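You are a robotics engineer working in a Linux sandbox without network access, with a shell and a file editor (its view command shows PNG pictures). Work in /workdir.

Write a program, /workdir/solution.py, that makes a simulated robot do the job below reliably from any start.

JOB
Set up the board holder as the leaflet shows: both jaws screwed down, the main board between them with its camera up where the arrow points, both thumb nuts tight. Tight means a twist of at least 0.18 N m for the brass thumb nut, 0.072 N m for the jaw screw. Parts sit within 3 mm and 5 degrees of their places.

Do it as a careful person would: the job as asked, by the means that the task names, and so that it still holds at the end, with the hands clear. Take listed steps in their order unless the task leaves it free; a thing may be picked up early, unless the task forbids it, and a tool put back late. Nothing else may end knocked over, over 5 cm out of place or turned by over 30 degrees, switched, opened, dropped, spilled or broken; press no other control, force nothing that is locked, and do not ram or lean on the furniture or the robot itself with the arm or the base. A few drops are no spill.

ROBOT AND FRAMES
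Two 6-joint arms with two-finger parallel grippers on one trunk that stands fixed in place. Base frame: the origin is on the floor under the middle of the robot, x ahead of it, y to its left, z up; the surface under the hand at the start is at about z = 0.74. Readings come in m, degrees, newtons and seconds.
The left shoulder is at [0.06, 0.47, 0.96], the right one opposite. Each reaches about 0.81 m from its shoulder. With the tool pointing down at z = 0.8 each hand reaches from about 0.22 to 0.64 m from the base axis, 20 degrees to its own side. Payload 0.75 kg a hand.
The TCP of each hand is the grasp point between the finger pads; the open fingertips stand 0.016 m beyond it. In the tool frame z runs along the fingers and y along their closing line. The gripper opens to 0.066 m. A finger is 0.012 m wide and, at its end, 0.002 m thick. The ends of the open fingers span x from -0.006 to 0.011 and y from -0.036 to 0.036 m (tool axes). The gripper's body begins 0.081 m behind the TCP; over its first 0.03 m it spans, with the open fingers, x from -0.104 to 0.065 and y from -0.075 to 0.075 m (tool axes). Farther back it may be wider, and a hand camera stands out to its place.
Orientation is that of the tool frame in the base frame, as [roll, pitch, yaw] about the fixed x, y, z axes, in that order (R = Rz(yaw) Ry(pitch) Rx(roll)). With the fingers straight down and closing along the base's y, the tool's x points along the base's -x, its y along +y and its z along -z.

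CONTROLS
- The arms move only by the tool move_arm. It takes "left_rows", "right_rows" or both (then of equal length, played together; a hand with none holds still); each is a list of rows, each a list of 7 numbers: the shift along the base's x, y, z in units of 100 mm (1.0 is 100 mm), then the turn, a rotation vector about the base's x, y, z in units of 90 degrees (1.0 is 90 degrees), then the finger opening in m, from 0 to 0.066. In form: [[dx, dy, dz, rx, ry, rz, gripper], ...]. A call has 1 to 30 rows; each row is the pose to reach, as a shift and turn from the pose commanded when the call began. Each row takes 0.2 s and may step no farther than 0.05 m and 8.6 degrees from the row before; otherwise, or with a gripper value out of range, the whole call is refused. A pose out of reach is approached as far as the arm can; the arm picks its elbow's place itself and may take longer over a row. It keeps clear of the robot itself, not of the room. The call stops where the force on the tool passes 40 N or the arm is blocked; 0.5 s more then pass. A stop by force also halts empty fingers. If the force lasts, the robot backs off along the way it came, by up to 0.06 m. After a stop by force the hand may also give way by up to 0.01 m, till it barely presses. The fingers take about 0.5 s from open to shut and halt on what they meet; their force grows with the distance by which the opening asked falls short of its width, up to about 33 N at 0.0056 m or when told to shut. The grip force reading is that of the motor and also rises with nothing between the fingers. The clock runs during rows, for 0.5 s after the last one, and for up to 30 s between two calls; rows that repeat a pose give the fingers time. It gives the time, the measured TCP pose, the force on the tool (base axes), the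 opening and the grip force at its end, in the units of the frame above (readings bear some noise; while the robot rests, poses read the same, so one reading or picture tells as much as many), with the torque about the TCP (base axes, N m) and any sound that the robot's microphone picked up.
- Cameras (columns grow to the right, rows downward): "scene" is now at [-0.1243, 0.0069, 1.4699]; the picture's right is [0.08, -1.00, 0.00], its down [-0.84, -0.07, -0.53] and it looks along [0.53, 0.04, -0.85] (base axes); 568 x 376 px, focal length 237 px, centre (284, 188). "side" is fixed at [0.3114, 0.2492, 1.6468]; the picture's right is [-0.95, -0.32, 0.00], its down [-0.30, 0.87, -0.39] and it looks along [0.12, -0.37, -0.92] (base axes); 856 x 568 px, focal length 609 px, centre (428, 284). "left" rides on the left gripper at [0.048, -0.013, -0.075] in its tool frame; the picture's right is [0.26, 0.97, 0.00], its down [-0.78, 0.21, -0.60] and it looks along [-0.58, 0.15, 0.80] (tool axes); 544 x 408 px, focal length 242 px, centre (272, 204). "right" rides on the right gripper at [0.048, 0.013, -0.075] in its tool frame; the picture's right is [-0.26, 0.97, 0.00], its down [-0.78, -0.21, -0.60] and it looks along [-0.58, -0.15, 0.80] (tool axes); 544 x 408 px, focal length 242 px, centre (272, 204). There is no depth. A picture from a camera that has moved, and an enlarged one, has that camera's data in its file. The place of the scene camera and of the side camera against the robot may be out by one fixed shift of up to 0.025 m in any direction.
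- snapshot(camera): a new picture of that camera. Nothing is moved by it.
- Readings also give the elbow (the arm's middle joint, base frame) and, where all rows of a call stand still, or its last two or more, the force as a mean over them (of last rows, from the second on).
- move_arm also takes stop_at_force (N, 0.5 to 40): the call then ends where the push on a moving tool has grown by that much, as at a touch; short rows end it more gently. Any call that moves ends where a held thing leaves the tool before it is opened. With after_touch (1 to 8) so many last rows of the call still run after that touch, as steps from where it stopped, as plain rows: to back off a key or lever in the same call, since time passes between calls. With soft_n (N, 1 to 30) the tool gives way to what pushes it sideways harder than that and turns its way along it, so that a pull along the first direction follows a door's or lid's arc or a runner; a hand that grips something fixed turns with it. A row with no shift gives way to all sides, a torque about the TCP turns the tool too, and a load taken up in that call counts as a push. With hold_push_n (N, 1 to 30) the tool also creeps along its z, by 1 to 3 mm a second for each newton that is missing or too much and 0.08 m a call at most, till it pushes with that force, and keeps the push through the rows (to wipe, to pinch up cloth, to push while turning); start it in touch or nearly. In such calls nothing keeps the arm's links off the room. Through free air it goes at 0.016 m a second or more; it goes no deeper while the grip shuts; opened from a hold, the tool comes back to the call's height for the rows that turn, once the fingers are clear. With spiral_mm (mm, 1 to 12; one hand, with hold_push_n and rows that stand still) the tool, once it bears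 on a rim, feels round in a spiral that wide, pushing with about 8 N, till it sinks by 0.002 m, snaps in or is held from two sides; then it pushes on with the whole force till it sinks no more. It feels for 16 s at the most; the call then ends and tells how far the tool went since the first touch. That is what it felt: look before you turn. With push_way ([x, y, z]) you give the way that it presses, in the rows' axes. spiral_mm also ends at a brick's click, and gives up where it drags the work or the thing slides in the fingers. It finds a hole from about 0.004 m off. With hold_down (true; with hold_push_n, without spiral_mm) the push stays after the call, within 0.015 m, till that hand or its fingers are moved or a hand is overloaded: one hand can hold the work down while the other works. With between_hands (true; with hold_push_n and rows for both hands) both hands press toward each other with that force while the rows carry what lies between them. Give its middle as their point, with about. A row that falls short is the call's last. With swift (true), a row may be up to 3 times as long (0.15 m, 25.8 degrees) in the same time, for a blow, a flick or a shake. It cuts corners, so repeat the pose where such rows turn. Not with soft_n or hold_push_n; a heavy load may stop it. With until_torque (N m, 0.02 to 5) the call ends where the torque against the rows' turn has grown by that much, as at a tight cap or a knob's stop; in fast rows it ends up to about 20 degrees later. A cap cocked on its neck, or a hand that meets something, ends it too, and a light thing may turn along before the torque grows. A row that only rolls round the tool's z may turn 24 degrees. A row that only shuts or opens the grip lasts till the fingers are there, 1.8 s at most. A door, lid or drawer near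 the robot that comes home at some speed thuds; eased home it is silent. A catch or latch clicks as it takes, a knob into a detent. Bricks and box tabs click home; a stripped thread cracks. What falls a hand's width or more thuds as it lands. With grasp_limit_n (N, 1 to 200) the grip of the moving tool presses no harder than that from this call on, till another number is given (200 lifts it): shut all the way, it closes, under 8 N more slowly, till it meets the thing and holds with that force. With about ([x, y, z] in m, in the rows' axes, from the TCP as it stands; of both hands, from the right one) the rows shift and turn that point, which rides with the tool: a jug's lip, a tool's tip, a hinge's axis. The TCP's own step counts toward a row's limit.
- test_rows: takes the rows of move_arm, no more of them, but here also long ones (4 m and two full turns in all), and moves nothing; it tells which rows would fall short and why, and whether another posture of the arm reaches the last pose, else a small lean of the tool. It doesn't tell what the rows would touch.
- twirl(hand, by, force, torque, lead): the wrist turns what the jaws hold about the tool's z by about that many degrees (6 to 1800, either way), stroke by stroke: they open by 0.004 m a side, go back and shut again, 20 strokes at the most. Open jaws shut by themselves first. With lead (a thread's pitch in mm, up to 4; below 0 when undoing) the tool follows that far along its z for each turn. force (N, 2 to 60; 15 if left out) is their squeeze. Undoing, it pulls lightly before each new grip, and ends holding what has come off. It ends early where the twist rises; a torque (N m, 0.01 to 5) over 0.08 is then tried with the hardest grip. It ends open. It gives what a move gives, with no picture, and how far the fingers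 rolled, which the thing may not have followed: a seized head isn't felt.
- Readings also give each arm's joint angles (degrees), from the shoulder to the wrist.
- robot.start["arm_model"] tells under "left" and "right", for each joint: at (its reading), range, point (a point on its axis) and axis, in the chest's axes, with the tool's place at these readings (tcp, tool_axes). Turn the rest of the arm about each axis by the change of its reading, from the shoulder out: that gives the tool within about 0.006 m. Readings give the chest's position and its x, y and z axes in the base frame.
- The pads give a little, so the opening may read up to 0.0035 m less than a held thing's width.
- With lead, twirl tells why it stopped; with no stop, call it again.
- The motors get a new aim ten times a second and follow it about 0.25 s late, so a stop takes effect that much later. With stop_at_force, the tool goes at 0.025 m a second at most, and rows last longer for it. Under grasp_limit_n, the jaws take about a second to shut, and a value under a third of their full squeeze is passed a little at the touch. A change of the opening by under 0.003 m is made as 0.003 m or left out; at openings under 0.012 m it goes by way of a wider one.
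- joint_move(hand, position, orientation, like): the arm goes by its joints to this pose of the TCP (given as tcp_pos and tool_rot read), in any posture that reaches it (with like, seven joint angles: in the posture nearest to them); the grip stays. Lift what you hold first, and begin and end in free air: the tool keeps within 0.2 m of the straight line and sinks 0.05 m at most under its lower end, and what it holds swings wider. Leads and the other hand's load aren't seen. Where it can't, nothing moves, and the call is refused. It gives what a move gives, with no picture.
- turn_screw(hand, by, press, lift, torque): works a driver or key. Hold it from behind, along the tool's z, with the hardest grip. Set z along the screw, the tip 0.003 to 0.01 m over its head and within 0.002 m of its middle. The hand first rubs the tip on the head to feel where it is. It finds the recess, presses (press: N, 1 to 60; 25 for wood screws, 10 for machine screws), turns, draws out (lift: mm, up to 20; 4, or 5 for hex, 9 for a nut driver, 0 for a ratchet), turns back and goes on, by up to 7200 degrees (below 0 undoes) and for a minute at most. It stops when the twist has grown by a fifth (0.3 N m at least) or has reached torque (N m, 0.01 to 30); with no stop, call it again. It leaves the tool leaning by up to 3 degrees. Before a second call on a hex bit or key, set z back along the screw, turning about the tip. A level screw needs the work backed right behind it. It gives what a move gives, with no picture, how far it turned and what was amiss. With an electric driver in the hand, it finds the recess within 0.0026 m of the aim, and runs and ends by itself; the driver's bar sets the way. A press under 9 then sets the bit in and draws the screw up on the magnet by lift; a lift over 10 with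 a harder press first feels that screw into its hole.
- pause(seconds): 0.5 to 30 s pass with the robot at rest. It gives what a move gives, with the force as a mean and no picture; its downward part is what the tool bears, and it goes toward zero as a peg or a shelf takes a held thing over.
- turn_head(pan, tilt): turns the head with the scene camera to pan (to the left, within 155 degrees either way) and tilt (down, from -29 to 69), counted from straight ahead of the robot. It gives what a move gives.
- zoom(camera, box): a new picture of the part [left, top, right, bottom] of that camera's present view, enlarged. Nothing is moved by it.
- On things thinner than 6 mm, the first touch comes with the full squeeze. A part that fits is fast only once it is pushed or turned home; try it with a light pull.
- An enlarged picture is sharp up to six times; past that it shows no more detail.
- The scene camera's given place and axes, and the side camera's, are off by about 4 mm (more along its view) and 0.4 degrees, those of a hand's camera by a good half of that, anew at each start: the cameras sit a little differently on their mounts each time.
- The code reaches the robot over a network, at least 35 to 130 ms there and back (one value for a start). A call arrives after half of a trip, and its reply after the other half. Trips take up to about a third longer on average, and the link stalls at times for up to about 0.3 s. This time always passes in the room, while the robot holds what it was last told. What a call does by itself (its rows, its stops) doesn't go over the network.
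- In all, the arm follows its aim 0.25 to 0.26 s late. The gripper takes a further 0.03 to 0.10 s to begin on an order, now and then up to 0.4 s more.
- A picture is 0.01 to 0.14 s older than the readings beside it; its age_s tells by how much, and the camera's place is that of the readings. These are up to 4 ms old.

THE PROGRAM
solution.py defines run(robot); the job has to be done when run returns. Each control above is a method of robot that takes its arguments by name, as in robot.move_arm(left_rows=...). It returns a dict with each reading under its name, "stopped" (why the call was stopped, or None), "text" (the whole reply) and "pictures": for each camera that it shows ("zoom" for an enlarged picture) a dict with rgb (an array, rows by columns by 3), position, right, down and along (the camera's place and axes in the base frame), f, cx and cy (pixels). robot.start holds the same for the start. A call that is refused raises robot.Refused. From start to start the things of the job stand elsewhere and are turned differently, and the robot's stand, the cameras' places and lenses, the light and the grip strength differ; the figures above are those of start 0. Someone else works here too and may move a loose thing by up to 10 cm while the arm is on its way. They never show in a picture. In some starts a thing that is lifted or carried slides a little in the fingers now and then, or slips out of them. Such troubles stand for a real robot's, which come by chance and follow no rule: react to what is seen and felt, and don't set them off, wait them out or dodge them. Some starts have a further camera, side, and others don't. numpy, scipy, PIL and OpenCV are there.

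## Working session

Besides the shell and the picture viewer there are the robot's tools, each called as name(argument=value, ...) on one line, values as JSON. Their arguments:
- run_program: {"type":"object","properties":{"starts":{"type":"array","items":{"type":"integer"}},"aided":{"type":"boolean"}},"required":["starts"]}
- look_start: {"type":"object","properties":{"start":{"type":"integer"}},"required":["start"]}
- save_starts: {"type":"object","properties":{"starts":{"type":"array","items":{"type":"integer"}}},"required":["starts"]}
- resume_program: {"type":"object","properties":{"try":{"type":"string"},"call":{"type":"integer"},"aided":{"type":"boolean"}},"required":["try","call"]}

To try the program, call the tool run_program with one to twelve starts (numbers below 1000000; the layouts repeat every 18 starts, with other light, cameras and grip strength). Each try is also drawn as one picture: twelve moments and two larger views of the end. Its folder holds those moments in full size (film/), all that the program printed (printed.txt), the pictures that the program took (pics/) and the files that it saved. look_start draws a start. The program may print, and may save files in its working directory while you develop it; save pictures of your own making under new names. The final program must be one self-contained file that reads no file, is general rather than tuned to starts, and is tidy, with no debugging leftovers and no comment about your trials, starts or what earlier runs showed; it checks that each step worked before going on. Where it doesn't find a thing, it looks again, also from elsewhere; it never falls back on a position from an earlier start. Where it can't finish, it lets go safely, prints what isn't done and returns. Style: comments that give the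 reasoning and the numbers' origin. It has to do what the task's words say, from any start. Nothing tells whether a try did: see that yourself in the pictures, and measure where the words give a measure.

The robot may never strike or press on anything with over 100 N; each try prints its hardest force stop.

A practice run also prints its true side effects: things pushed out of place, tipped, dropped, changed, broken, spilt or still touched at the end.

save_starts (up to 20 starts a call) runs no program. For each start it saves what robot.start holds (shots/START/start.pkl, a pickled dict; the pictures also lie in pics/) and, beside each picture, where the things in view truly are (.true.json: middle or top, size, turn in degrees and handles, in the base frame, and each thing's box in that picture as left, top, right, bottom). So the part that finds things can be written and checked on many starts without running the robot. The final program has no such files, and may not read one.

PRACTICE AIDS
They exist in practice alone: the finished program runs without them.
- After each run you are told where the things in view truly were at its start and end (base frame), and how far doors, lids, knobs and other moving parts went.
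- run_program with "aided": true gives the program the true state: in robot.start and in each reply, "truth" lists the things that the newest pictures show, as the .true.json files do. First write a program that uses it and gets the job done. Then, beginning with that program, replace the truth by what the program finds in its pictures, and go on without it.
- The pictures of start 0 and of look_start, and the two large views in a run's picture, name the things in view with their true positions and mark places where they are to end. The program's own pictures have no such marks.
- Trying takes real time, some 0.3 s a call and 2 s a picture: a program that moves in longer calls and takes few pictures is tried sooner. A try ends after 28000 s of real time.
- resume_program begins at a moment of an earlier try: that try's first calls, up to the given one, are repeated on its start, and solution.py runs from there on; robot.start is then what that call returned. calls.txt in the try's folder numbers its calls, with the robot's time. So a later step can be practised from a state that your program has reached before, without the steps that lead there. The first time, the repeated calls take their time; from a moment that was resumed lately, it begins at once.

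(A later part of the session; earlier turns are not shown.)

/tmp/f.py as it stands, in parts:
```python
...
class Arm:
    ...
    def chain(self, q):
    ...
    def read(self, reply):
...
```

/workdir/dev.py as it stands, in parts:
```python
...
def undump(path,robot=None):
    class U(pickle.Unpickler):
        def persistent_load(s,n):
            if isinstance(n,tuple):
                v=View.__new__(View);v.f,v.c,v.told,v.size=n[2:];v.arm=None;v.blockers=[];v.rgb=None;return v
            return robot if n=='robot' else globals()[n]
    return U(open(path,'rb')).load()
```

```bash
cd /workdir; grep -v '  step' runs/103_start18/log.txt | cut -c1-150
```

```text
c931 == mount driver -1 t=0/0
c942 survey nut(407,-185,747) nut(438,-311,747) ard(330,77,741) ock(416,188,748) ver(329,245,757)
c942 plan 10.11 left 34.50 True
c944 spot 0.87 [-1.4 -0.2 -2.1 0.0 0.1 0.2] #1
c944 == pick left driver (h78 l-43) t=1133/16
c946 spot 0.78 [0.2 -0.1 1.0 0.0 0.1 0.1] #2
c955 grip [-0.66 -0.49 -0.38 -0.23 0.58 0.66] 31.50 33.10
c957 held 0.67 111 [-0.3 -0.3 0.2 0.7 5.4 0.4] #3
c957 stance 3.05 4.00 10.00 -110.00
c961 reg l True [0.51 -0.56 -0.75 -0.06 -0.07 -0.13] (h-110 l38)
c962 held 0.71 112 [0.9 0.6 0.7 1.1 -1.3 9.8] #4
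c962 tip [-0.8 4.3 4.5] [44.5 0.8 52.3]
c965 reg l True [0.05 -0.31 0.19 -0.08 -0.13 0.02] (h10 l38)
c966 held 0.70 110 [0.2 -0.0 0.3 0.3 -1.1 7.3] #5
c966 tip [0.8 -1.1 7.4] [44.1 0.8 52.2]
c982 reg l True [-0.00 0.06 -0.09 0.03 -0.03 -0.03] (h9 l38)
c983 held 0.68 108 [-0.3 -0.1 -0.1 0.2 0.1 4.9] #6
c983 tip [0.2 0.2 -2.4] [44.4 0.7 52.1]
c984   turn 5.00 -0.43 0.15 [9.5 -14.4 -6.4] [0.0 0.3 -2.5] 36.0 9.0
c985   turn 0.00 -0.36 0.18 [9.2 -14.5 -5.4] [-0.0 0.2 -2.7] 36.0 9.0
c986   turn -5.00 -0.36 0.17 [8.9 -13.2 -4.9] [0.1 0.3 -2.9] 36.0 8.0
c987   turn -10.00 -0.23 0.22 [9.3 -12.7 -4.6] [0.0 0.2 -2.7] 36.0 4.0
c988   turn -15.00 -0.17 0.27 [8.4 -12.3 -5.1] [-0.0 0.4 -2.6] 36.0 -1.0
c989   turn -20.00 -0.14 0.26 [7.8 -11.6 -5.0] [0.2 0.5 -2.5] 36.0 -5.0
c990   turn -25.00 -0.14 0.23 [7.8 -12.2 -4.6] [-0.2 0.5 -2.6] 36.0 -9.0
c991   turn -30.00 -0.21 0.07 [8.9 -12.3 -5.0] [0.0 0.5 -2.2] 36.0 -9.0
c992   turn -35.00 -0.12 0.02 [8.5 -10.4 -5.0] [-0.5 0.7 -1.8] 36.0 -9.0
c993   turn -40.00 -0.03 0.02 [9.5 -10.6 -5.0] [-1.0 0.7 -1.5] 36.0 -9.0
c994   turn -45.00 -0.04 -0.05 [6.3 -6.8 -5.3] [-0.9 1.0 -1.2] 36.0 -9.0
c995   turn -50.00 -0.16 -0.02 [-9.1 7.8 5.5] [0.1 0.2 -2.1] 36.0 -9.0
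c996   turn -55.00 -0.22 0.01 [-8.4 5.6 3.9] [-0.0 -0.1 -2.1] 36.0 -9.0
c997   turn -60.00 -0.19 0.05 [-7.8 5.5 3.3] [-0.0 -0.1 -2.0] 36.0 -9.0
c998   turn -65.00 -0.22 0.05 [-6.7 4.1 2.3] [-0.5 -0.1 -1.6] 36.0 -9.0
c999   turn -70.00 -0.25 0.06 [-7.0 5.1 2.3] [-0.5 0.0 -1.5] 36.0 -9.0
c1000   turn -75.00 -0.29 0.03 [-6.6 3.7 2.7] [-0.5 -0.0 -1.6] 36.0 -9.0
c1001   turn -80.00 -0.28 0.07 [-7.6 5.5 2.9] [-0.7 0.3 -1.4] 36.0 -9.0
c1002   turn -85.00 -0.29 0.11 [-8.2 4.7 3.7] [-0.4 -0.1 -1.4] 36.0 -9.0
c1003   turn -90.00 -0.30 0.13 [-9.1 5.8 3.5] [-0.2 -0.1 -1.7] 36.0 -9.0
c1004   turn -95.00 -0.37 0.11 [-9.5 5.0 3.3] [-0.3 -0.2 -1.7] 36.0 -9.0
c1005   turn -100.00 -0.36 0.16 [-10.5 5.9 4.1] [-0.1 -0.0 -2.0] 36.0 -9.0
c1006   turn -105.00 -0.41 0.17 [-10.9 6.5 3.5] [-0.4 0.1 -2.8] 36.0 -9.0
c1007   turn -110.00 -0.44 0.21 [-11.5 7.1 3.8] [-0.5 0.1 -2.8] 36.0 -9.0
c1013 reg l True [0.10 -0.09 -0.01 -0.05 -0.11 -0.01] (h10 l38)
c1014 held 0.72 119 [0.3 -0.0 -0.1 0.2 -0.5 6.3] #7
c1014 tip [0.1 -0.3 7.8] [44.2 0.6 52.3]
c1027 reg l True [-0.06 -0.02 -0.16 0.01 -0.03 -0.01] (h9 l38)
c1028 held 0.69 111 [-0.2 -0.1 -0.1 0.3 -0.1 6.6] #8
c1028 tip [-0.4 0.3 -1.9] [44.4 0.6 52.3]
c1029   turn 5.00 -0.44 0.17 [8.6 -15.2 -4.0] [-0.8 0.3 -1.9] 36.0 -9.0
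c1030   turn 0.00 -0.55 0.11 [7.8 -14.4 -4.5] [-0.6 0.6 -2.0] 36.0 -9.0
c1031   turn -5.00 -0.43 0.13 [9.4 -13.0 -4.8] [-0.5 0.7 -1.8] 36.0 -9.0
c1032   turn -10.00 -0.45 0.07 [8.0 -12.4 -5.7] [0.1 0.7 -2.0] 36.0 -9.0
c1033   turn -15.00 -0.29 0.14 [8.9 -12.3 -5.0] [-0.2 0.9 -2.0] 36.0 -9.0
c1034   turn -20.00 -0.33 0.08 [7.5 -11.6 -4.9] [0.0 0.6 -1.7] 36.0 -9.0
c1035   turn -25.00 -0.20 0.12 [7.8 -10.9 -4.8] [-0.1 0.5 -1.7] 36.0 -9.0
c1036   turn -30.00 -0.19 0.06 [8.7 -11.6 -5.2] [-0.8 0.8 -1.4] 36.0 -9.0
c1037   turn -35.00 -0.11 0.05 [9.6 -11.6 -4.4] [-0.8 1.1 -1.4] 36.0 -9.0
c1038   turn -40.00 -0.04 0.06 [8.4 -10.7 -4.0] [-1.1 1.0 -1.0] 36.0 -9.0
c1039   turn -45.00 0.01 -0.02 [9.1 -9.5 -4.3] [-0.7 1.5 -0.7] 36.0 -9.0
c1040   turn -50.00 -0.10 0.01 [-6.3 5.7 2.8] [-0.1 1.1 -0.8] 36.0 -9.0
c1041   turn -55.00 -0.14 0.02 [-6.9 6.0 3.7] [-0.4 0.4 -1.6] 36.0 -9.0
c1042   turn -60.00 -0.22 0.01 [-6.7 4.8 2.8] [-0.0 0.0 -2.1] 36.0 -9.0
c1043   turn -65.00 -0.25 0.02 [-7.2 5.8 3.8] [-0.4 -0.1 -1.9] 36.0 -9.0
c1044   turn -70.00 -0.23 0.08 [-7.1 5.0 2.9] [-0.4 -0.0 -1.9] 36.0 -9.0
c1045   turn -75.00 -0.31 0.05 [-7.9 4.5 2.4] [-0.8 -0.1 -1.5] 36.0 -9.0
c1046   turn -80.00 -0.37 0.04 [-8.7 5.2 3.9] [-0.6 -0.1 -1.8] 36.0 -9.0
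c1047   turn -85.00 -0.36 0.05 [-7.6 6.0 3.4] [-0.4 0.1 -1.7] 36.0 -9.0
c1048   turn -90.00 -0.33 0.13 [-8.4 5.7 2.0] [-0.6 -0.1 -1.6] 36.0 -9.0
c1049   turn -95.00 -0.30 0.15 [-9.2 6.0 2.9] [-1.0 0.1 -1.4] 36.0 -9.0
c1050   turn -100.00 -0.39 0.12 [-10.0 6.3 2.4] [-0.5 -0.1 -1.9] 36.0 -9.0
c1051   turn -105.00 -0.53 0.09 [-11.5 6.5 1.9] [-0.5 0.2 -3.0] 36.0 -9.0
c1052   turn -110.00 -0.41 0.31 [-12.3 7.8 2.2] [-0.6 0.0 -2.7] 36.0 -9.0
c1058 reg l True [-0.05 -0.06 0.20 -0.04 -0.04 0.04] (h10 l38)
c1059 held 0.71 112 [0.3 0.0 0.0 0.3 -0.7 5.7] #9
c1059 tip [2.2 -0.4 7.8] [44.2 0.6 52.4]
c1071 reg l True [0.03 -0.08 -0.18 0.02 -0.04 -0.04] (h10 l37)
c1072 held 0.68 109 [-0.2 -0.1 -0.1 0.2 -0.0 5.6] #10
c1072 tip [0.1 0.0 -2.1] [44.4 0.5 52.3]
c1073   turn 5.00 -0.45 0.24 [8.6 -15.0 -4.7] [0.1 0.2 -2.6] 36.0 -10.0
c1074   turn 0.00 -0.56 0.11 [7.3 -13.6 -5.2] [0.2 0.1 -2.4] 36.0 -10.0
c1075   turn -5.00 -0.39 0.13 [6.7 -11.9 -3.8] [0.0 0.1 -2.4] 36.0 -10.0
c1076   turn -10.00 -0.42 0.12 [8.6 -13.2 -5.8] [-0.1 0.2 -2.9] 36.0 -10.0
c1077   turn -15.00 -0.32 0.11 [9.6 -12.3 -6.7] [0.0 0.4 -3.0] 36.0 -10.0
c1078   turn -20.00 -0.27 0.10 [9.2 -12.0 -5.8] [0.4 0.5 -2.8] 36.0 -10.0
c1079   turn -25.00 0.14 0.47 [7.5 -11.2 -5.1] [0.1 0.2 -3.0] 36.0 -12.0
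c1080   turn -30.00 0.08 0.41 [6.9 -12.2 -5.7] [0.0 0.2 -3.0] 36.0 -17.0
c1081   turn -35.00 0.22 0.44 [7.5 -11.4 -4.8] [-0.2 0.3 -2.7] 36.0 -22.0
c1082   turn -40.00 0.26 0.41 [7.4 -10.6 -5.4] [-0.6 1.0 -3.1] 36.0 -27.0
c1083   turn -45.00 0.40 0.41 [3.8 -3.9 -10.0] [-1.1 1.1 -2.8] 36.0 -32.0
c1084 reg l True [0.21 -0.18 -0.00 0.03 -0.12 -0.15] (h-43 l36)
c1085 held 0.72 112 [0.8 -1.2 -0.1 -0.8 -0.9 3.5] #11
c1085 tip [0.0 -0.2 -2.9] [43.3 0.1 53.2]
c1088 == mount driver 1 t=1288/197
c1088 plan 24.45 left 34.50 False
c1088 == put left [445.0 -157.6 747.5] t=1288/198
c1088 !! put it can't be set down as it sits in the fingers
c1089 == put left [195.0 147.6 747.5] t=1290/200
c1114 survey nut(407,-185,747) nut(438,-310,747) ard(330,77,741) ock(416,188,748) ver(259,109,757)
c1114 plan 15.64 left 35 False
c1116 spot 0.86 [-0.7 -1.4 -1.8 0.0 -0.0 0.0] #12
c1116 == pick left driver (h-30 l0) t=1324/229
c1118 spot 0.84 [0.6 -1.1 -0.1 -0.1 -0.4 0.2] #13
c1128 grip [1.0 0.6 0.4 0.4 -0.7 0.1] 34.10 32.90
c1130 held 0.80 90 [0.3 2.7 -1.4 8.3 -6.1 -0.7] #14
c1130 == put left [195.0 17.6 747.5] t=1336/235
c1158 survey nut(407,-185,747) nut(438,-310,747) ard(330,77,741) ock(416,188,748) ver(262,-18,757)
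c1158 plan 11.30 right 34.50 True
c1160 spot 0.79 [-1.5 -1.0 -1.9 0.1 -0.2 0.3] #15
c1160 == pick right driver (h-30 l-42) t=1373/265
c1162 spot 0.75 [-0.26 0.12 0.19 0.17 -0.04 0.03] #16
c1171 grip [-0.3 0.9 -0.1 0.4 0.2 -0.4] 31.50 32.60
c1173 held 0.58 99 [-0.6 -0.2 0.8 8.7 -4.9 1.2] #17
c1173 stance 5.36 7.00 105.00 -15.00
c1176 reg r True [-0.60 -0.37 -0.34 -0.06 0.10 -0.11] (h-14 l35)
c1177 held 0.72 122 [-0.0 0.0 -0.1 1.0 0.9 9.8] #18
c1177 tip [-1.0 1.9 12.7] [44.9 -0.5 53.4]
c1180 reg r True [-0.09 -0.07 0.09 0.02 0.04 0.05] (h104 l37)
c1181 held 0.73 124 [-0.0 0.0 -0.2 0.6 0.6 8.8] #19
c1181 tip [0.7 -0.2 7.7] [45.0 -0.5 53.6]
c1196 reg r True [0.00 0.12 0.11 0.05 0.01 0.02] (h104 l37)
c1197 held 0.73 121 [0.1 -0.0 -0.1 0.8 0.7 8.9] #20
c1197 tip [-0.6 0.0 -2.1] [45.0 -0.6 53.6]
c1198   turn 100.00 -0.48 0.20 [13.7 6.3 -2.1] [-0.1 0.3 -2.2] 36.0 -33.0
c1199   turn 95.00 -0.47 0.14 [12.8 6.6 -2.9] [-0.1 0.3 -2.3] 36.0 -33.0
c1200   turn 90.00 -0.42 0.17 [12.8 5.8 -3.5] [-0.2 0.5 -2.1] 36.0 -33.0
c1201   turn 85.00 -0.35 0.15 [11.8 6.0 -3.9] [-0.2 0.4 -2.2] 36.0 -33.0
c1202   turn 80.00 -0.42 0.11 [12.2 6.6 -5.2] [0.0 0.3 -2.2] 36.0 -33.0
c1203   turn 75.00 -0.34 0.10 [10.5 5.7 -3.6] [0.1 0.1 -2.3] 36.0 -33.0
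c1204   turn 70.00 -0.34 0.09 [10.2 5.2 -3.3] [0.2 0.1 -2.4] 36.0 -33.0
c1205   turn 65.00 -0.31 0.04 [9.6 5.8 -3.8] [0.3 0.3 -2.4] 36.0 -33.0
c1206   turn 60.00 -0.34 0.03 [10.9 5.3 -4.5] [0.3 0.1 -2.4] 36.0 -33.0
c1207   turn 55.00 -0.19 0.08 [8.3 4.9 -3.2] [0.5 0.6 -2.3] 36.0 -33.0
c1208   turn 50.00 -0.18 0.04 [11.1 7.1 -4.7] [0.6 0.2 -1.8] 36.0 -33.0
c1209   turn 45.00 -0.14 0.00 [10.2 7.1 -4.4] [0.7 0.0 -1.9] 36.0 -33.0
c1210   turn 40.00 -0.07 -0.04 [9.3 7.1 -2.8] [0.9 0.2 -2.3] 36.0 -33.0
c1211   turn 35.00 -0.14 -0.03 [-7.4 -6.7 4.4] [1.3 0.3 -2.5] 36.0 -33.0
c1212   turn 30.00 -0.17 0.04 [-6.2 -7.1 1.6] [1.2 0.4 -3.3] 37.0 -33.0
c1213   turn 25.00 -0.25 0.03 [-5.5 -7.3 2.6] [1.5 0.4 -3.2] 36.0 -33.0
c1214   turn 20.00 -0.15 0.13 [-7.2 -7.6 4.3] [1.4 0.3 -3.4] 32.0 -33.0
c1215   turn 15.00 -0.17 0.16 [-6.2 -8.1 3.4] [1.4 0.1 -3.4] 27.0 -33.0
c1216   turn 10.00 -0.06 0.35 [-7.0 -9.5 3.8] [1.3 0.0 -3.3] 23.0 -33.0
c1217   turn 5.00 -0.08 0.36 [-7.1 -9.1 3.5] [1.0 -0.1 -3.2] 18.0 -33.0
c1218   turn 0.00 -0.04 0.42 [-7.5 -9.5 3.7] [0.7 0.0 -3.3] 14.0 -33.0
c1219   turn -5.00 -0.09 0.38 [-6.8 -9.2 4.3] [0.6 0.1 -3.2] 10.0 -33.0
c1220   turn -10.00 0.04 0.51 [-7.4 -9.6 4.2] [0.3 -0.2 -3.1] 5.0 -33.0
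c1221   turn -15.00 0.05 0.57 [-7.9 -10.7 3.5] [0.1 -0.0 -3.2] 1.0 -33.0
c1227 reg r True [0.14 -0.17 0.01 0.01 0.01 0.01] (h105 l38)
c1228 held 0.75 117 [-1.0 -2.3 1.5 0.9 2.2 10.0] #21
c1228 tip [-1.8 -2.6 7.8] [45.8 1.2 51.5]
c1244 reg r True [-0.11 -0.13 -0.07 0.01 0.03 0.01] (h103 l38)
c1245 held 0.74 116 [-0.1 1.4 0.5 2.5 0.5 6.6] #22
c1245 tip [-0.4 0.4 -2.4] [44.4 1.0 51.9]
c1246   turn 100.00 -0.59 0.06 [14.2 8.2 -5.9] [-0.4 0.3 -2.5] 1.0 -33.0
c1247   turn 95.00 -0.41 0.20 [14.7 6.9 -4.6] [-0.3 0.2 -2.5] 1.0 -33.0
c1248   turn 90.00 -0.43 0.14 [14.0 6.7 -4.6] [-0.1 0.2 -2.2] 1.0 -33.0
c1249   turn 85.00 -0.52 0.04 [13.5 6.9 -5.8] [-0.1 0.3 -2.9] 1.0 -33.0
c1250   turn 80.00 -0.19 0.25 [13.0 7.5 -7.2] [-0.1 0.2 -3.0] 1.0 -33.0
c1251   turn 75.00 0.10 0.56 [11.8 6.0 -5.6] [-0.0 0.0 -3.0] -2.0 -33.0
c1252   turn 70.00 0.16 0.57 [9.9 4.4 -4.4] [0.0 0.1 -3.1] -7.0 -33.0
c1253   turn 65.00 0.26 0.66 [10.3 5.0 -3.9] [0.2 0.0 -3.1] -12.0 -33.0
c1254   turn 60.00 0.27 0.64 [9.6 4.3 -3.2] [0.2 0.0 -3.0] -17.0 -33.0
c1255 reg r True [-0.05 0.32 -0.08 -0.05 -0.11 -0.12] (h62 l32)
c1256 held 0.71 112 [-0.1 -0.2 0.3 0.5 0.3 3.9] #23
c1256 tip [0.2 0.1 -2.9] [44.4 1.0 51.6]
c1259 == mount driver 0 t=1472/368
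c1259 plan 10.34 right 34.50 False
c1259 == put right [195.0 17.6 747.5] t=1472/371
c1282 survey nut(407,-185,747) nut(438,-310,747) ard(330,77,741) ock(416,188,748) ver(261,-23,757)
c1282 plan 0.12 left 35 True
c1284 spot 0.87 [0.6 -0.9 -2.0 0.1 -0.0 -0.3] #24
c1284 == pick left driver (h-32 l0) t=1504/397
c1286 spot 0.87 [-0.21 -0.26 0.06 -0.05 -0.20 0.19] #25
c1296 grip [-0.6 0.0 -1.2 0.3 0.2 -0.5] 33.70 32.60
c1298 held 0.74 85 [0.1 -0.4 -1.2 8.6 -6.4 1.6] #26
c1298 == put left [311.7 171.1 747.0] t=1516/404
c1300 STOP stopped in row 1 (left hand): the held thing left the tool; the commanded pose is now the measured one
c1300 !! put it slipped out of the fingers
c1314 survey nut(407,-185,747) nut(438,-311,747) ard(330,77,741) ock(416,188,748) ver(269,-38,757)
c1314 plan 2.54 left 35 True
c1316 spot 0.88 [0.6 -1.6 -1.2 0.1 0.1 -0.1] #27
c1316 == pick left driver (h-25 l0) t=1537/419
c1318 spot 0.86 [-0.15 0.44 -0.79 -0.03 -0.27 0.07] #28
c1325 grip [1.5 -0.0 0.2 0.1 0.9 -0.2] 33.90 33.20
c1327 held 0.77 89 [0.3 -0.0 0.5 7.8 -3.5 0.9] #29
c1327 == put left [311.7 171.1 747.0] t=1547/425
c1353 survey nut(407,-185,747) nut(438,-310,747) ard(330,77,741) ock(416,188,748) ver(329,248,757)
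end t=1570/445
```

```bash
cd /workdir; cat > /tmp/t2.py <<'E'
exec(open('/workdir/dev.py').read())
job,*_=undump('runs/101_start18/ck1005_x.pkl');A={a.side:a for a in job.arms}
M={m[0]:m for m in map(json.loads,open('runs/103_start18/moves.txt'))}
for c in [*range(984,1008,1),*range(1073,1084),*range(1198,1222,2),*range(1246,1255)]:
    m=M[c];arm=A[m[1]];q=rad(m[11]);T,J=arm.chain(q);tq,F=np.array(m[-2]),np.array(m[-1])
    y=T[:3,1];h=np.arctan2(-y[0],y[1]);B=exp(UP*h).T
    tau=J[:3].T@F/1000+J[3:].T@tq
    print(c,int(deg(h)),'F',(B@F).round(1),'M',B@tq,'tau',tau,'e',(np.array(m[9])+m[10]-np.array(m[11])))
E
python /tmp/t2.py
```

```text
984 0 F [  9.4 -14.5  -6.4] M [-0.04 -0.14  0.15] tau [ 2.06  1.69 -2.69 -0.19 -3.07  0.15] e [-0.11 -0.36 -0.14  0.32  0.23 -1.48]
985 -4 F [ 10.4 -13.7  -5.4] M [-0.05 -0.08  0.18] tau [ 2.19  1.11 -3.11 -0.21 -2.96  0.18] e [-0.08 -0.35 -0.14  0.28  0.34 -1.38]
986 -10 F [ 11.1 -11.4  -4.9] M [ 0.09 -0.07  0.17] tau [ 1.75  1.05 -2.91 -0.33 -2.52  0.07] e [-0.18 -0.71  0.57  0.15 -0.4  -0.89]
987 -15 F [12.3 -9.8 -4.6] M [ 0.07 -0.06  0.22] tau [ 1.3   0.86 -3.09 -0.33 -2.31  0.13] e [-0.17 -0.52  0.22  0.44 -0.09 -1.56]
988 -20 F [12.1 -8.7 -5.1] M [ 0.16 -0.11  0.27] tau [ 1.46  1.24 -2.74 -0.24 -2.07  0.12] e [-0.14 -0.54  0.37  0.27 -0.31 -1.63]
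989 -25 F [12.  -7.2 -5. ] M [0.17 0.05 0.26] tau [ 1.41  1.4  -2.42 -0.1  -1.81  0.09] e [-0.14 -0.67  0.72  0.03 -0.66 -1.26]
990 -30 F [12.9 -6.6 -4.6] M [0.18 0.03 0.23] tau [ 1.69  1.05 -2.79 -0.1  -1.91  0.07] e [-0.12 -0.62  0.66 -0.11 -0.62 -1.22]
991 -36 F [14.5 -4.6 -5. ] M [0.14 0.06 0.07] tau [ 1.39  1.19 -2.93 -0.16 -1.95 -0.03] e [-0.36 -0.52  0.42  1.33 -0.41 -1.63]
992 -41 F [13.3 -2.  -5. ] M [0.07 0.05 0.02] tau [ 0.79  1.34 -2.47 -0.1  -1.64 -0.03] e [-0.22 -0.41  0.38  0.4  -0.37 -0.57]
993 -47 F [14.2 -0.2 -5. ] M [0.04 0.09 0.02] tau [ 0.43  1.24 -2.73 -0.07 -1.71 -0.01] e [-0.26 -0.37  0.45  0.48 -0.57 -0.7 ]
994 -52 F [ 9.2  0.9 -5.3] M [ 0.07 -0.28 -0.05] tau [ 0.24  1.67 -1.4  -0.04 -1.24 -0.06] e [-0.2  -0.27  0.3   0.39 -0.42 -0.54]
995 -57 F [-11.5  -3.5   5.5] M [ 0.06 -0.04 -0.02] tau [ 0.6  -1.75  1.88 -0.01  1.37 -0.05] e [-0.19  1.28  0.01  0.73 -0.34 -1.1 ]
996 -62 F [-8.8 -4.9  3.9] M [ 0.15 -0.2   0.01] tau [ 1.21 -1.24  1.62  0.03  1.12 -0.06] e [-0.15  1.3  -0.08  0.18 -0.23 -0.3 ]
997 -67 F [-8.1 -5.1  3.3] M [ 0.12 -0.04  0.05] tau [ 0.95 -0.78  1.82 -0.03  1.27 -0.02] e [-0.19  1.34 -0.12  0.51 -0.07 -0.98]
998 -72 F [-5.9 -5.2  2.3] M [ 0.22 -0.21  0.05] tau [ 1.07 -0.61  1.4  -0.01  0.95 -0.06] e [-0.25  1.46 -0.26  0.51 -0.01 -0.83]
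999 -77 F [-6.5 -5.7  2.3] M [ 0.25 -0.2   0.06] tau [ 0.77 -0.5   1.65 -0.12  1.09 -0.07] e [-0.27  1.5  -0.25  0.65  0.03 -1.08]
1000 -82 F [-4.5 -6.1  2.7] M [ 0.24 -0.18  0.03] tau [ 1.21 -0.86  1.14  0.03  1.02 -0.1 ] e [-0.14  1.4  -0.11  0.18 -0.29 -0.34]
1001 -87 F [-5.8 -7.4  2.9] M [ 0.2  -0.05  0.07] tau [ 0.83 -0.59  1.76 -0.16  1.4  -0.04] e [-0.09  1.6  -0.56 -0.24  0.07 -0.05]
1002 -92 F [-4.4 -8.4  3.7] M [ 0.22 -0.1   0.11] tau [ 1.37 -1.11  1.38  0.09  1.45 -0.02] e [-0.21  1.47 -0.14  0.32 -0.11 -0.74]
1003 -96 F [-4.7 -9.7  3.5] M [ 0.16 -0.1   0.13] tau [ 1.25 -0.74  1.86  0.04  1.79  0.02] e [-0.08  1.38 -0.12 -0.09 -0.06 -0.93]
1004 -101 F [ -3.  -10.3   3.3] M [ 0.23 -0.2   0.11] tau [ 1.77 -0.73  1.71  0.24  1.82 -0.03] e [-0.13  1.3   0.12 -0.04 -0.34 -0.49]
1005 -106 F [ -2.8 -11.7   4.1] M [ 0.17 -0.17  0.16] tau [ 1.74 -0.93  1.8   0.31  2.13  0.04] e [-0.14  1.33  0.05 -0.02 -0.13 -0.92]
1006 -111 F [ -2.2 -12.5   3.5] M [ 0.23 -0.18  0.17] tau [ 1.64 -0.51  1.98  0.25  2.25  0.01] e [-0.12  1.07  0.43 -0.02 -0.48 -0.68]
1007 -115 F [ -1.5 -13.4   3.8] M [ 0.31 -0.14  0.21] tau [ 1.58 -0.63  1.87  0.27  2.36  0.01] e [-0.1   1.41 -0.25 -0.25  0.11 -0.75]
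1073 0 F [  8.6 -15.   -4.7] M [0.04 0.13 0.24] tau [ 2.61  0.91 -2.98 -0.04 -3.03  0.13] e [-0.24 -1.02  1.18 -0.16 -0.88  0.01]
1074 -5 F [  8.5 -12.9  -5.2] M [0.18 0.02 0.11] tau [ 2.67  1.46 -2.37 -0.11 -2.64 -0.04] e [-0.26 -1.    1.24 -0.11 -0.98  0.12]
1075 -10 F [  8.8 -10.5  -3.8] M [0.1  0.08 0.13] tau [ 2.16  0.79 -2.49 -0.14 -2.24  0.02] e [-0.25 -0.79  0.83  0.07 -0.63 -0.15]
1076 -15 F [ 11.9 -10.3  -5.8] M [0.16 0.01 0.12] tau [ 1.91  1.69 -2.54 -0.22 -2.37 -0.02] e [-0.2  -0.81  0.85 -0.19 -0.56  0.24]
1077 -20 F [13.3 -8.1 -6.7] M [ 0.13 -0.01  0.11] tau [ 1.09  2.18 -2.3  -0.25 -2.12  0.  ] e [-0.34 -0.84  0.85  0.42 -0.81 -0.53]
1078 -26 F [13.6 -6.7 -5.8] M [0.14 0.   0.1 ] tau [ 1.14  1.69 -2.54 -0.25 -1.99 -0.01] e [-0.19 -0.72  0.71  0.12 -0.48 -0.18]
1079 -29 F [12.1 -6.  -5.1] M [0.13 0.08 0.47] tau [ 1.15  1.51 -2.27  0.11 -1.56  0.29] e [-0.11 -0.69  0.68  0.1  -0.58 -2.04]
1080 -35 F [12.7 -6.  -5.7] M [0.12 0.11 0.41] tau [ 1.88  1.81 -2.2   0.23 -1.65  0.25] e [-0.06 -0.65  0.61  0.08 -0.44 -2.07]
1081 -40 F [13.1 -3.9 -4.8] M [0.07 0.19 0.44] tau [ 1.24  1.35 -2.42  0.24 -1.51  0.3 ] e [-0.15 -0.59  0.54  0.73 -0.47 -2.84]
1082 -45 F [12.7 -2.2 -5.4] M [0.05 0.25 0.41] tau [ 0.96  1.82 -1.95  0.28 -1.27  0.29] e [ 0.01 -0.67  0.79 -0.1  -0.89 -2.12]
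1083 -50 F [  5.4   0.5 -10. ] M [ 0.05 -0.35  0.41] tau [-0.37  4.9   1.49  0.23 -0.14  0.34] e [ 0.04 -0.55  0.6  -0.11 -0.74 -2.17]
1198 96 F [  4.7 -14.3  -2.1] M [0.17 0.21 0.2 ] tau [-2.03 -0.46 -3.52  0.24 -2.67 -0.03] e [ 0.14 -0.84  1.03  0.23 -0.65 -0.21]
1200 86 F [  6.6 -12.4  -3.5] M [0.15 0.18 0.17] tau [-1.95  0.44 -3.01  0.14 -2.4  -0.03] e [ 0.15 -0.71  0.89  0.19 -0.57 -0.21]
1202 76 F [  9.3 -10.3  -5.2] M [0.24 0.01 0.11] tau [-1.43  1.37 -2.61  0.31 -2.1   0.05] e [ 0.24 -0.61  0.68 -0.17 -0.44  0.18]
1204 66 F [ 8.9 -7.2 -3.3] M [0.29 0.14 0.09] tau [-1.33  0.73 -2.41  0.27 -1.52  0.1 ] e [ 0.19 -0.39  0.27 -0.39  0.13  0.26]
1206 56 F [10.4 -6.2 -4.5] M [0.23 0.16 0.03] tau [-1.6   1.31 -2.27  0.15 -1.51  0.11] e [ 0.34 -0.36  0.11 -1.41  0.17  1.62]
1208 47 F [12.8 -3.3 -4.7] M [0.16 0.11 0.04] tau [-0.9   1.21 -2.7   0.12 -1.53  0.06] e [ 0.35 -0.37  0.39 -1.14 -0.07  1.26]
1210 37 F [11.7 -0.  -2.8] M [ 0.03  0.33 -0.04] tau [-0.36  0.52 -2.69  0.02 -1.24  0.06] e [ 0.32 -0.34  0.12 -0.7   0.59  0.65]
1212 28 F [-8.8 -3.3  1.6] M [ 0.19 -0.23  0.04] tau [-0.74 -0.04  2.38  0.13  1.11  0.08] e [ 0.22  1.18 -0.41  0.47  0.65 -0.45]
1214 19 F [-9.3 -4.8  4.3] M [ 0.21 -0.03  0.13] tau [-0.49 -1.26  1.94  0.19  1.14  0.02] e [ 0.21  1.35 -0.84  1.28  1.14 -0.8 ]
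1216 10 F [-8.6 -8.1  3.8] M [ 0.2  -0.07  0.35] tau [-1.14 -0.86  2.45  0.07  1.52 -0.17] e [ 0.03  1.19 -0.43  1.01  0.52  0.56]
1218 0 F [-7.6 -9.4  3.7] M [ 0.18 -0.01  0.42] tau [-0.88 -0.71  2.55  0.16  1.66 -0.23] e [-0.12  1.29 -0.66  1.27  0.57  0.63]
1220 -8 F [ -5.8 -10.6   4.2] M [ 0.08 -0.13  0.51] tau [-0.88 -0.96  2.31 -0.07  1.83 -0.35] e [-0.04  1.5  -0.89  1.03  0.88  1.3 ]
1246 97 F [  6.4 -15.1  -5.9] M [ 0.12 -0.06  0.06] tau [-1.58  1.31 -2.98  0.32 -3.    0.02] e [ 0.13 -0.62  0.55 -0.02 -0.35  0.6 ]
1247 92 F [  6.4 -14.9  -4.6] M [0.05 0.08 0.2 ] tau [-2.18  0.61 -3.43  0.09 -2.94 -0.13] e [ 0.11 -0.54  0.45  0.09 -0.22  0.69]
1248 87 F [  7.3 -13.7  -4.6] M [0.08 0.02 0.14] tau [-2.06  0.71 -3.28  0.17 -2.75 -0.07] e [ 0.19 -0.66  0.76  0.08 -0.63  0.91]
1249 82 F [  8.7 -12.4  -5.8] M [ 0.17 -0.05  0.04] tau [-1.89  1.44 -2.85  0.26 -2.55  0.06] e [ 0.25 -0.7   0.65 -0.31 -0.49  0.87]
1250 78 F [ 10.  -11.2  -7.2] M [ 0.03 -0.13  0.25] tau [-1.24  2.08 -2.58  0.08 -2.36 -0.2 ] e [ 0.16 -0.6   0.55 -0.19 -0.51  2.1 ]
1251 74 F [ 8.9 -9.8 -5.6] M [ 0.2  -0.03  0.56] tau [-1.15  1.6  -2.37 -0.09 -1.72 -0.35] e [ 0.17 -0.37  0.03 -0.88 -0.19  4.22]
1252 69 F [ 7.6 -7.7 -4.4] M [ 0.28 -0.06  0.57] tau [-1.14  1.26 -1.96 -0.11 -1.29 -0.32] e [ 0.07 -0.4   0.16 -0.59 -0.15  3.82]
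1253 64 F [ 8.9 -7.2 -3.9] M [ 0.3  -0.    0.66] tau [-0.93  0.94 -2.33 -0.11 -1.28 -0.38] e [ 0.23 -0.42  0.11 -1.38 -0.19  4.73]
1254 59 F [ 8.5 -6.1 -3.2] M [0.33 0.11 0.64] tau [-1.    0.77 -2.15 -0.17 -1.09 -0.35] e [ 0.21 -0.39  0.08 -1.58 -0.03  4.82]
```

```bash
cd /workdir; python - <<'E'
import glob,re
for f in sorted(glob.glob('runs/0[6-7]*/log.txt')):
    out=[];sq=[]
    for l in open(f):
        w=l.split()
        if len(w)<2: continue
        if w[1]=='sweep': sw='%s%s'%(w[3][0],re.sub(r'\.0','',' '.join(w[4:])));new=True
        if w[1]=='grip': sq.append(float(w[-1]))
        if w[1]=='twist':
            if new: out.append('| '+sw);new=False
            out.append('%d'%round(100*float(w[2])))
    if out: print(f[5:-8],'sq%d'%max(sq or [0]),' '.join(out))
E
```

```text
062_start32 sq21 | r[28 90 0] 6 9 6 9 23 38 39 30 31 | r[0 190 10] 27 38 84 29 37
062_start34 sq33 | l[0 110 -70] 25 47 47 47 | l[28 10 -110] 38 38 41
064_start37 sq33 | r[0 200 20] 11 38 89 | r[0 60 -100] 42 50 43 | r[0 200 20] 12 15 38 53 47
064_start53 sq33 | l[20 20 -100] 10 12 8 38 42 41 | r[28 90 -10] 16 13 14 14 46 51 43
067_start38 sq33 | r[0 200 20] 9 10 41 40 45 | r[0 200 20] 13 16 41 41 36
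067_start42 sq24 | l[0 100 -80] 10 11 36 36 43 | r[0 200 20] 37 48 24 49
068_start39 sq20 | l[20 20 -100] 10 13 10 30 36 39 36 | r[28 90 -10] 9 17 10 10 32 33 35
068_start44 sq33 | r[10 130 -30] 11 12 42 40 39 | r[0 190 10] 11 23 45 40 40
068_start83 sq33 | r[35 70 10] 13 13 15 49 43 42 | r[20 90 -30] 13 12 40 41 39
070_start18 sq33 | l[28 20 -110] 19 21 43 51 49 | r[0 200 20] 43 41 42
070_start23 sq24 | l[20 20 -100] 12 12 13 39 42 43 | r[28 90 0] 8 13 10 24 37 41 36
070_start40 sq33 | r[20 100 -20] 9 12 10 39 43 43 | r[0 60 -120] 12 23 37 41 44
070_start86 sq33 | r[28 90 0] 11 12 19 37 40 47 | r[0 190 10] 50 40 46
```

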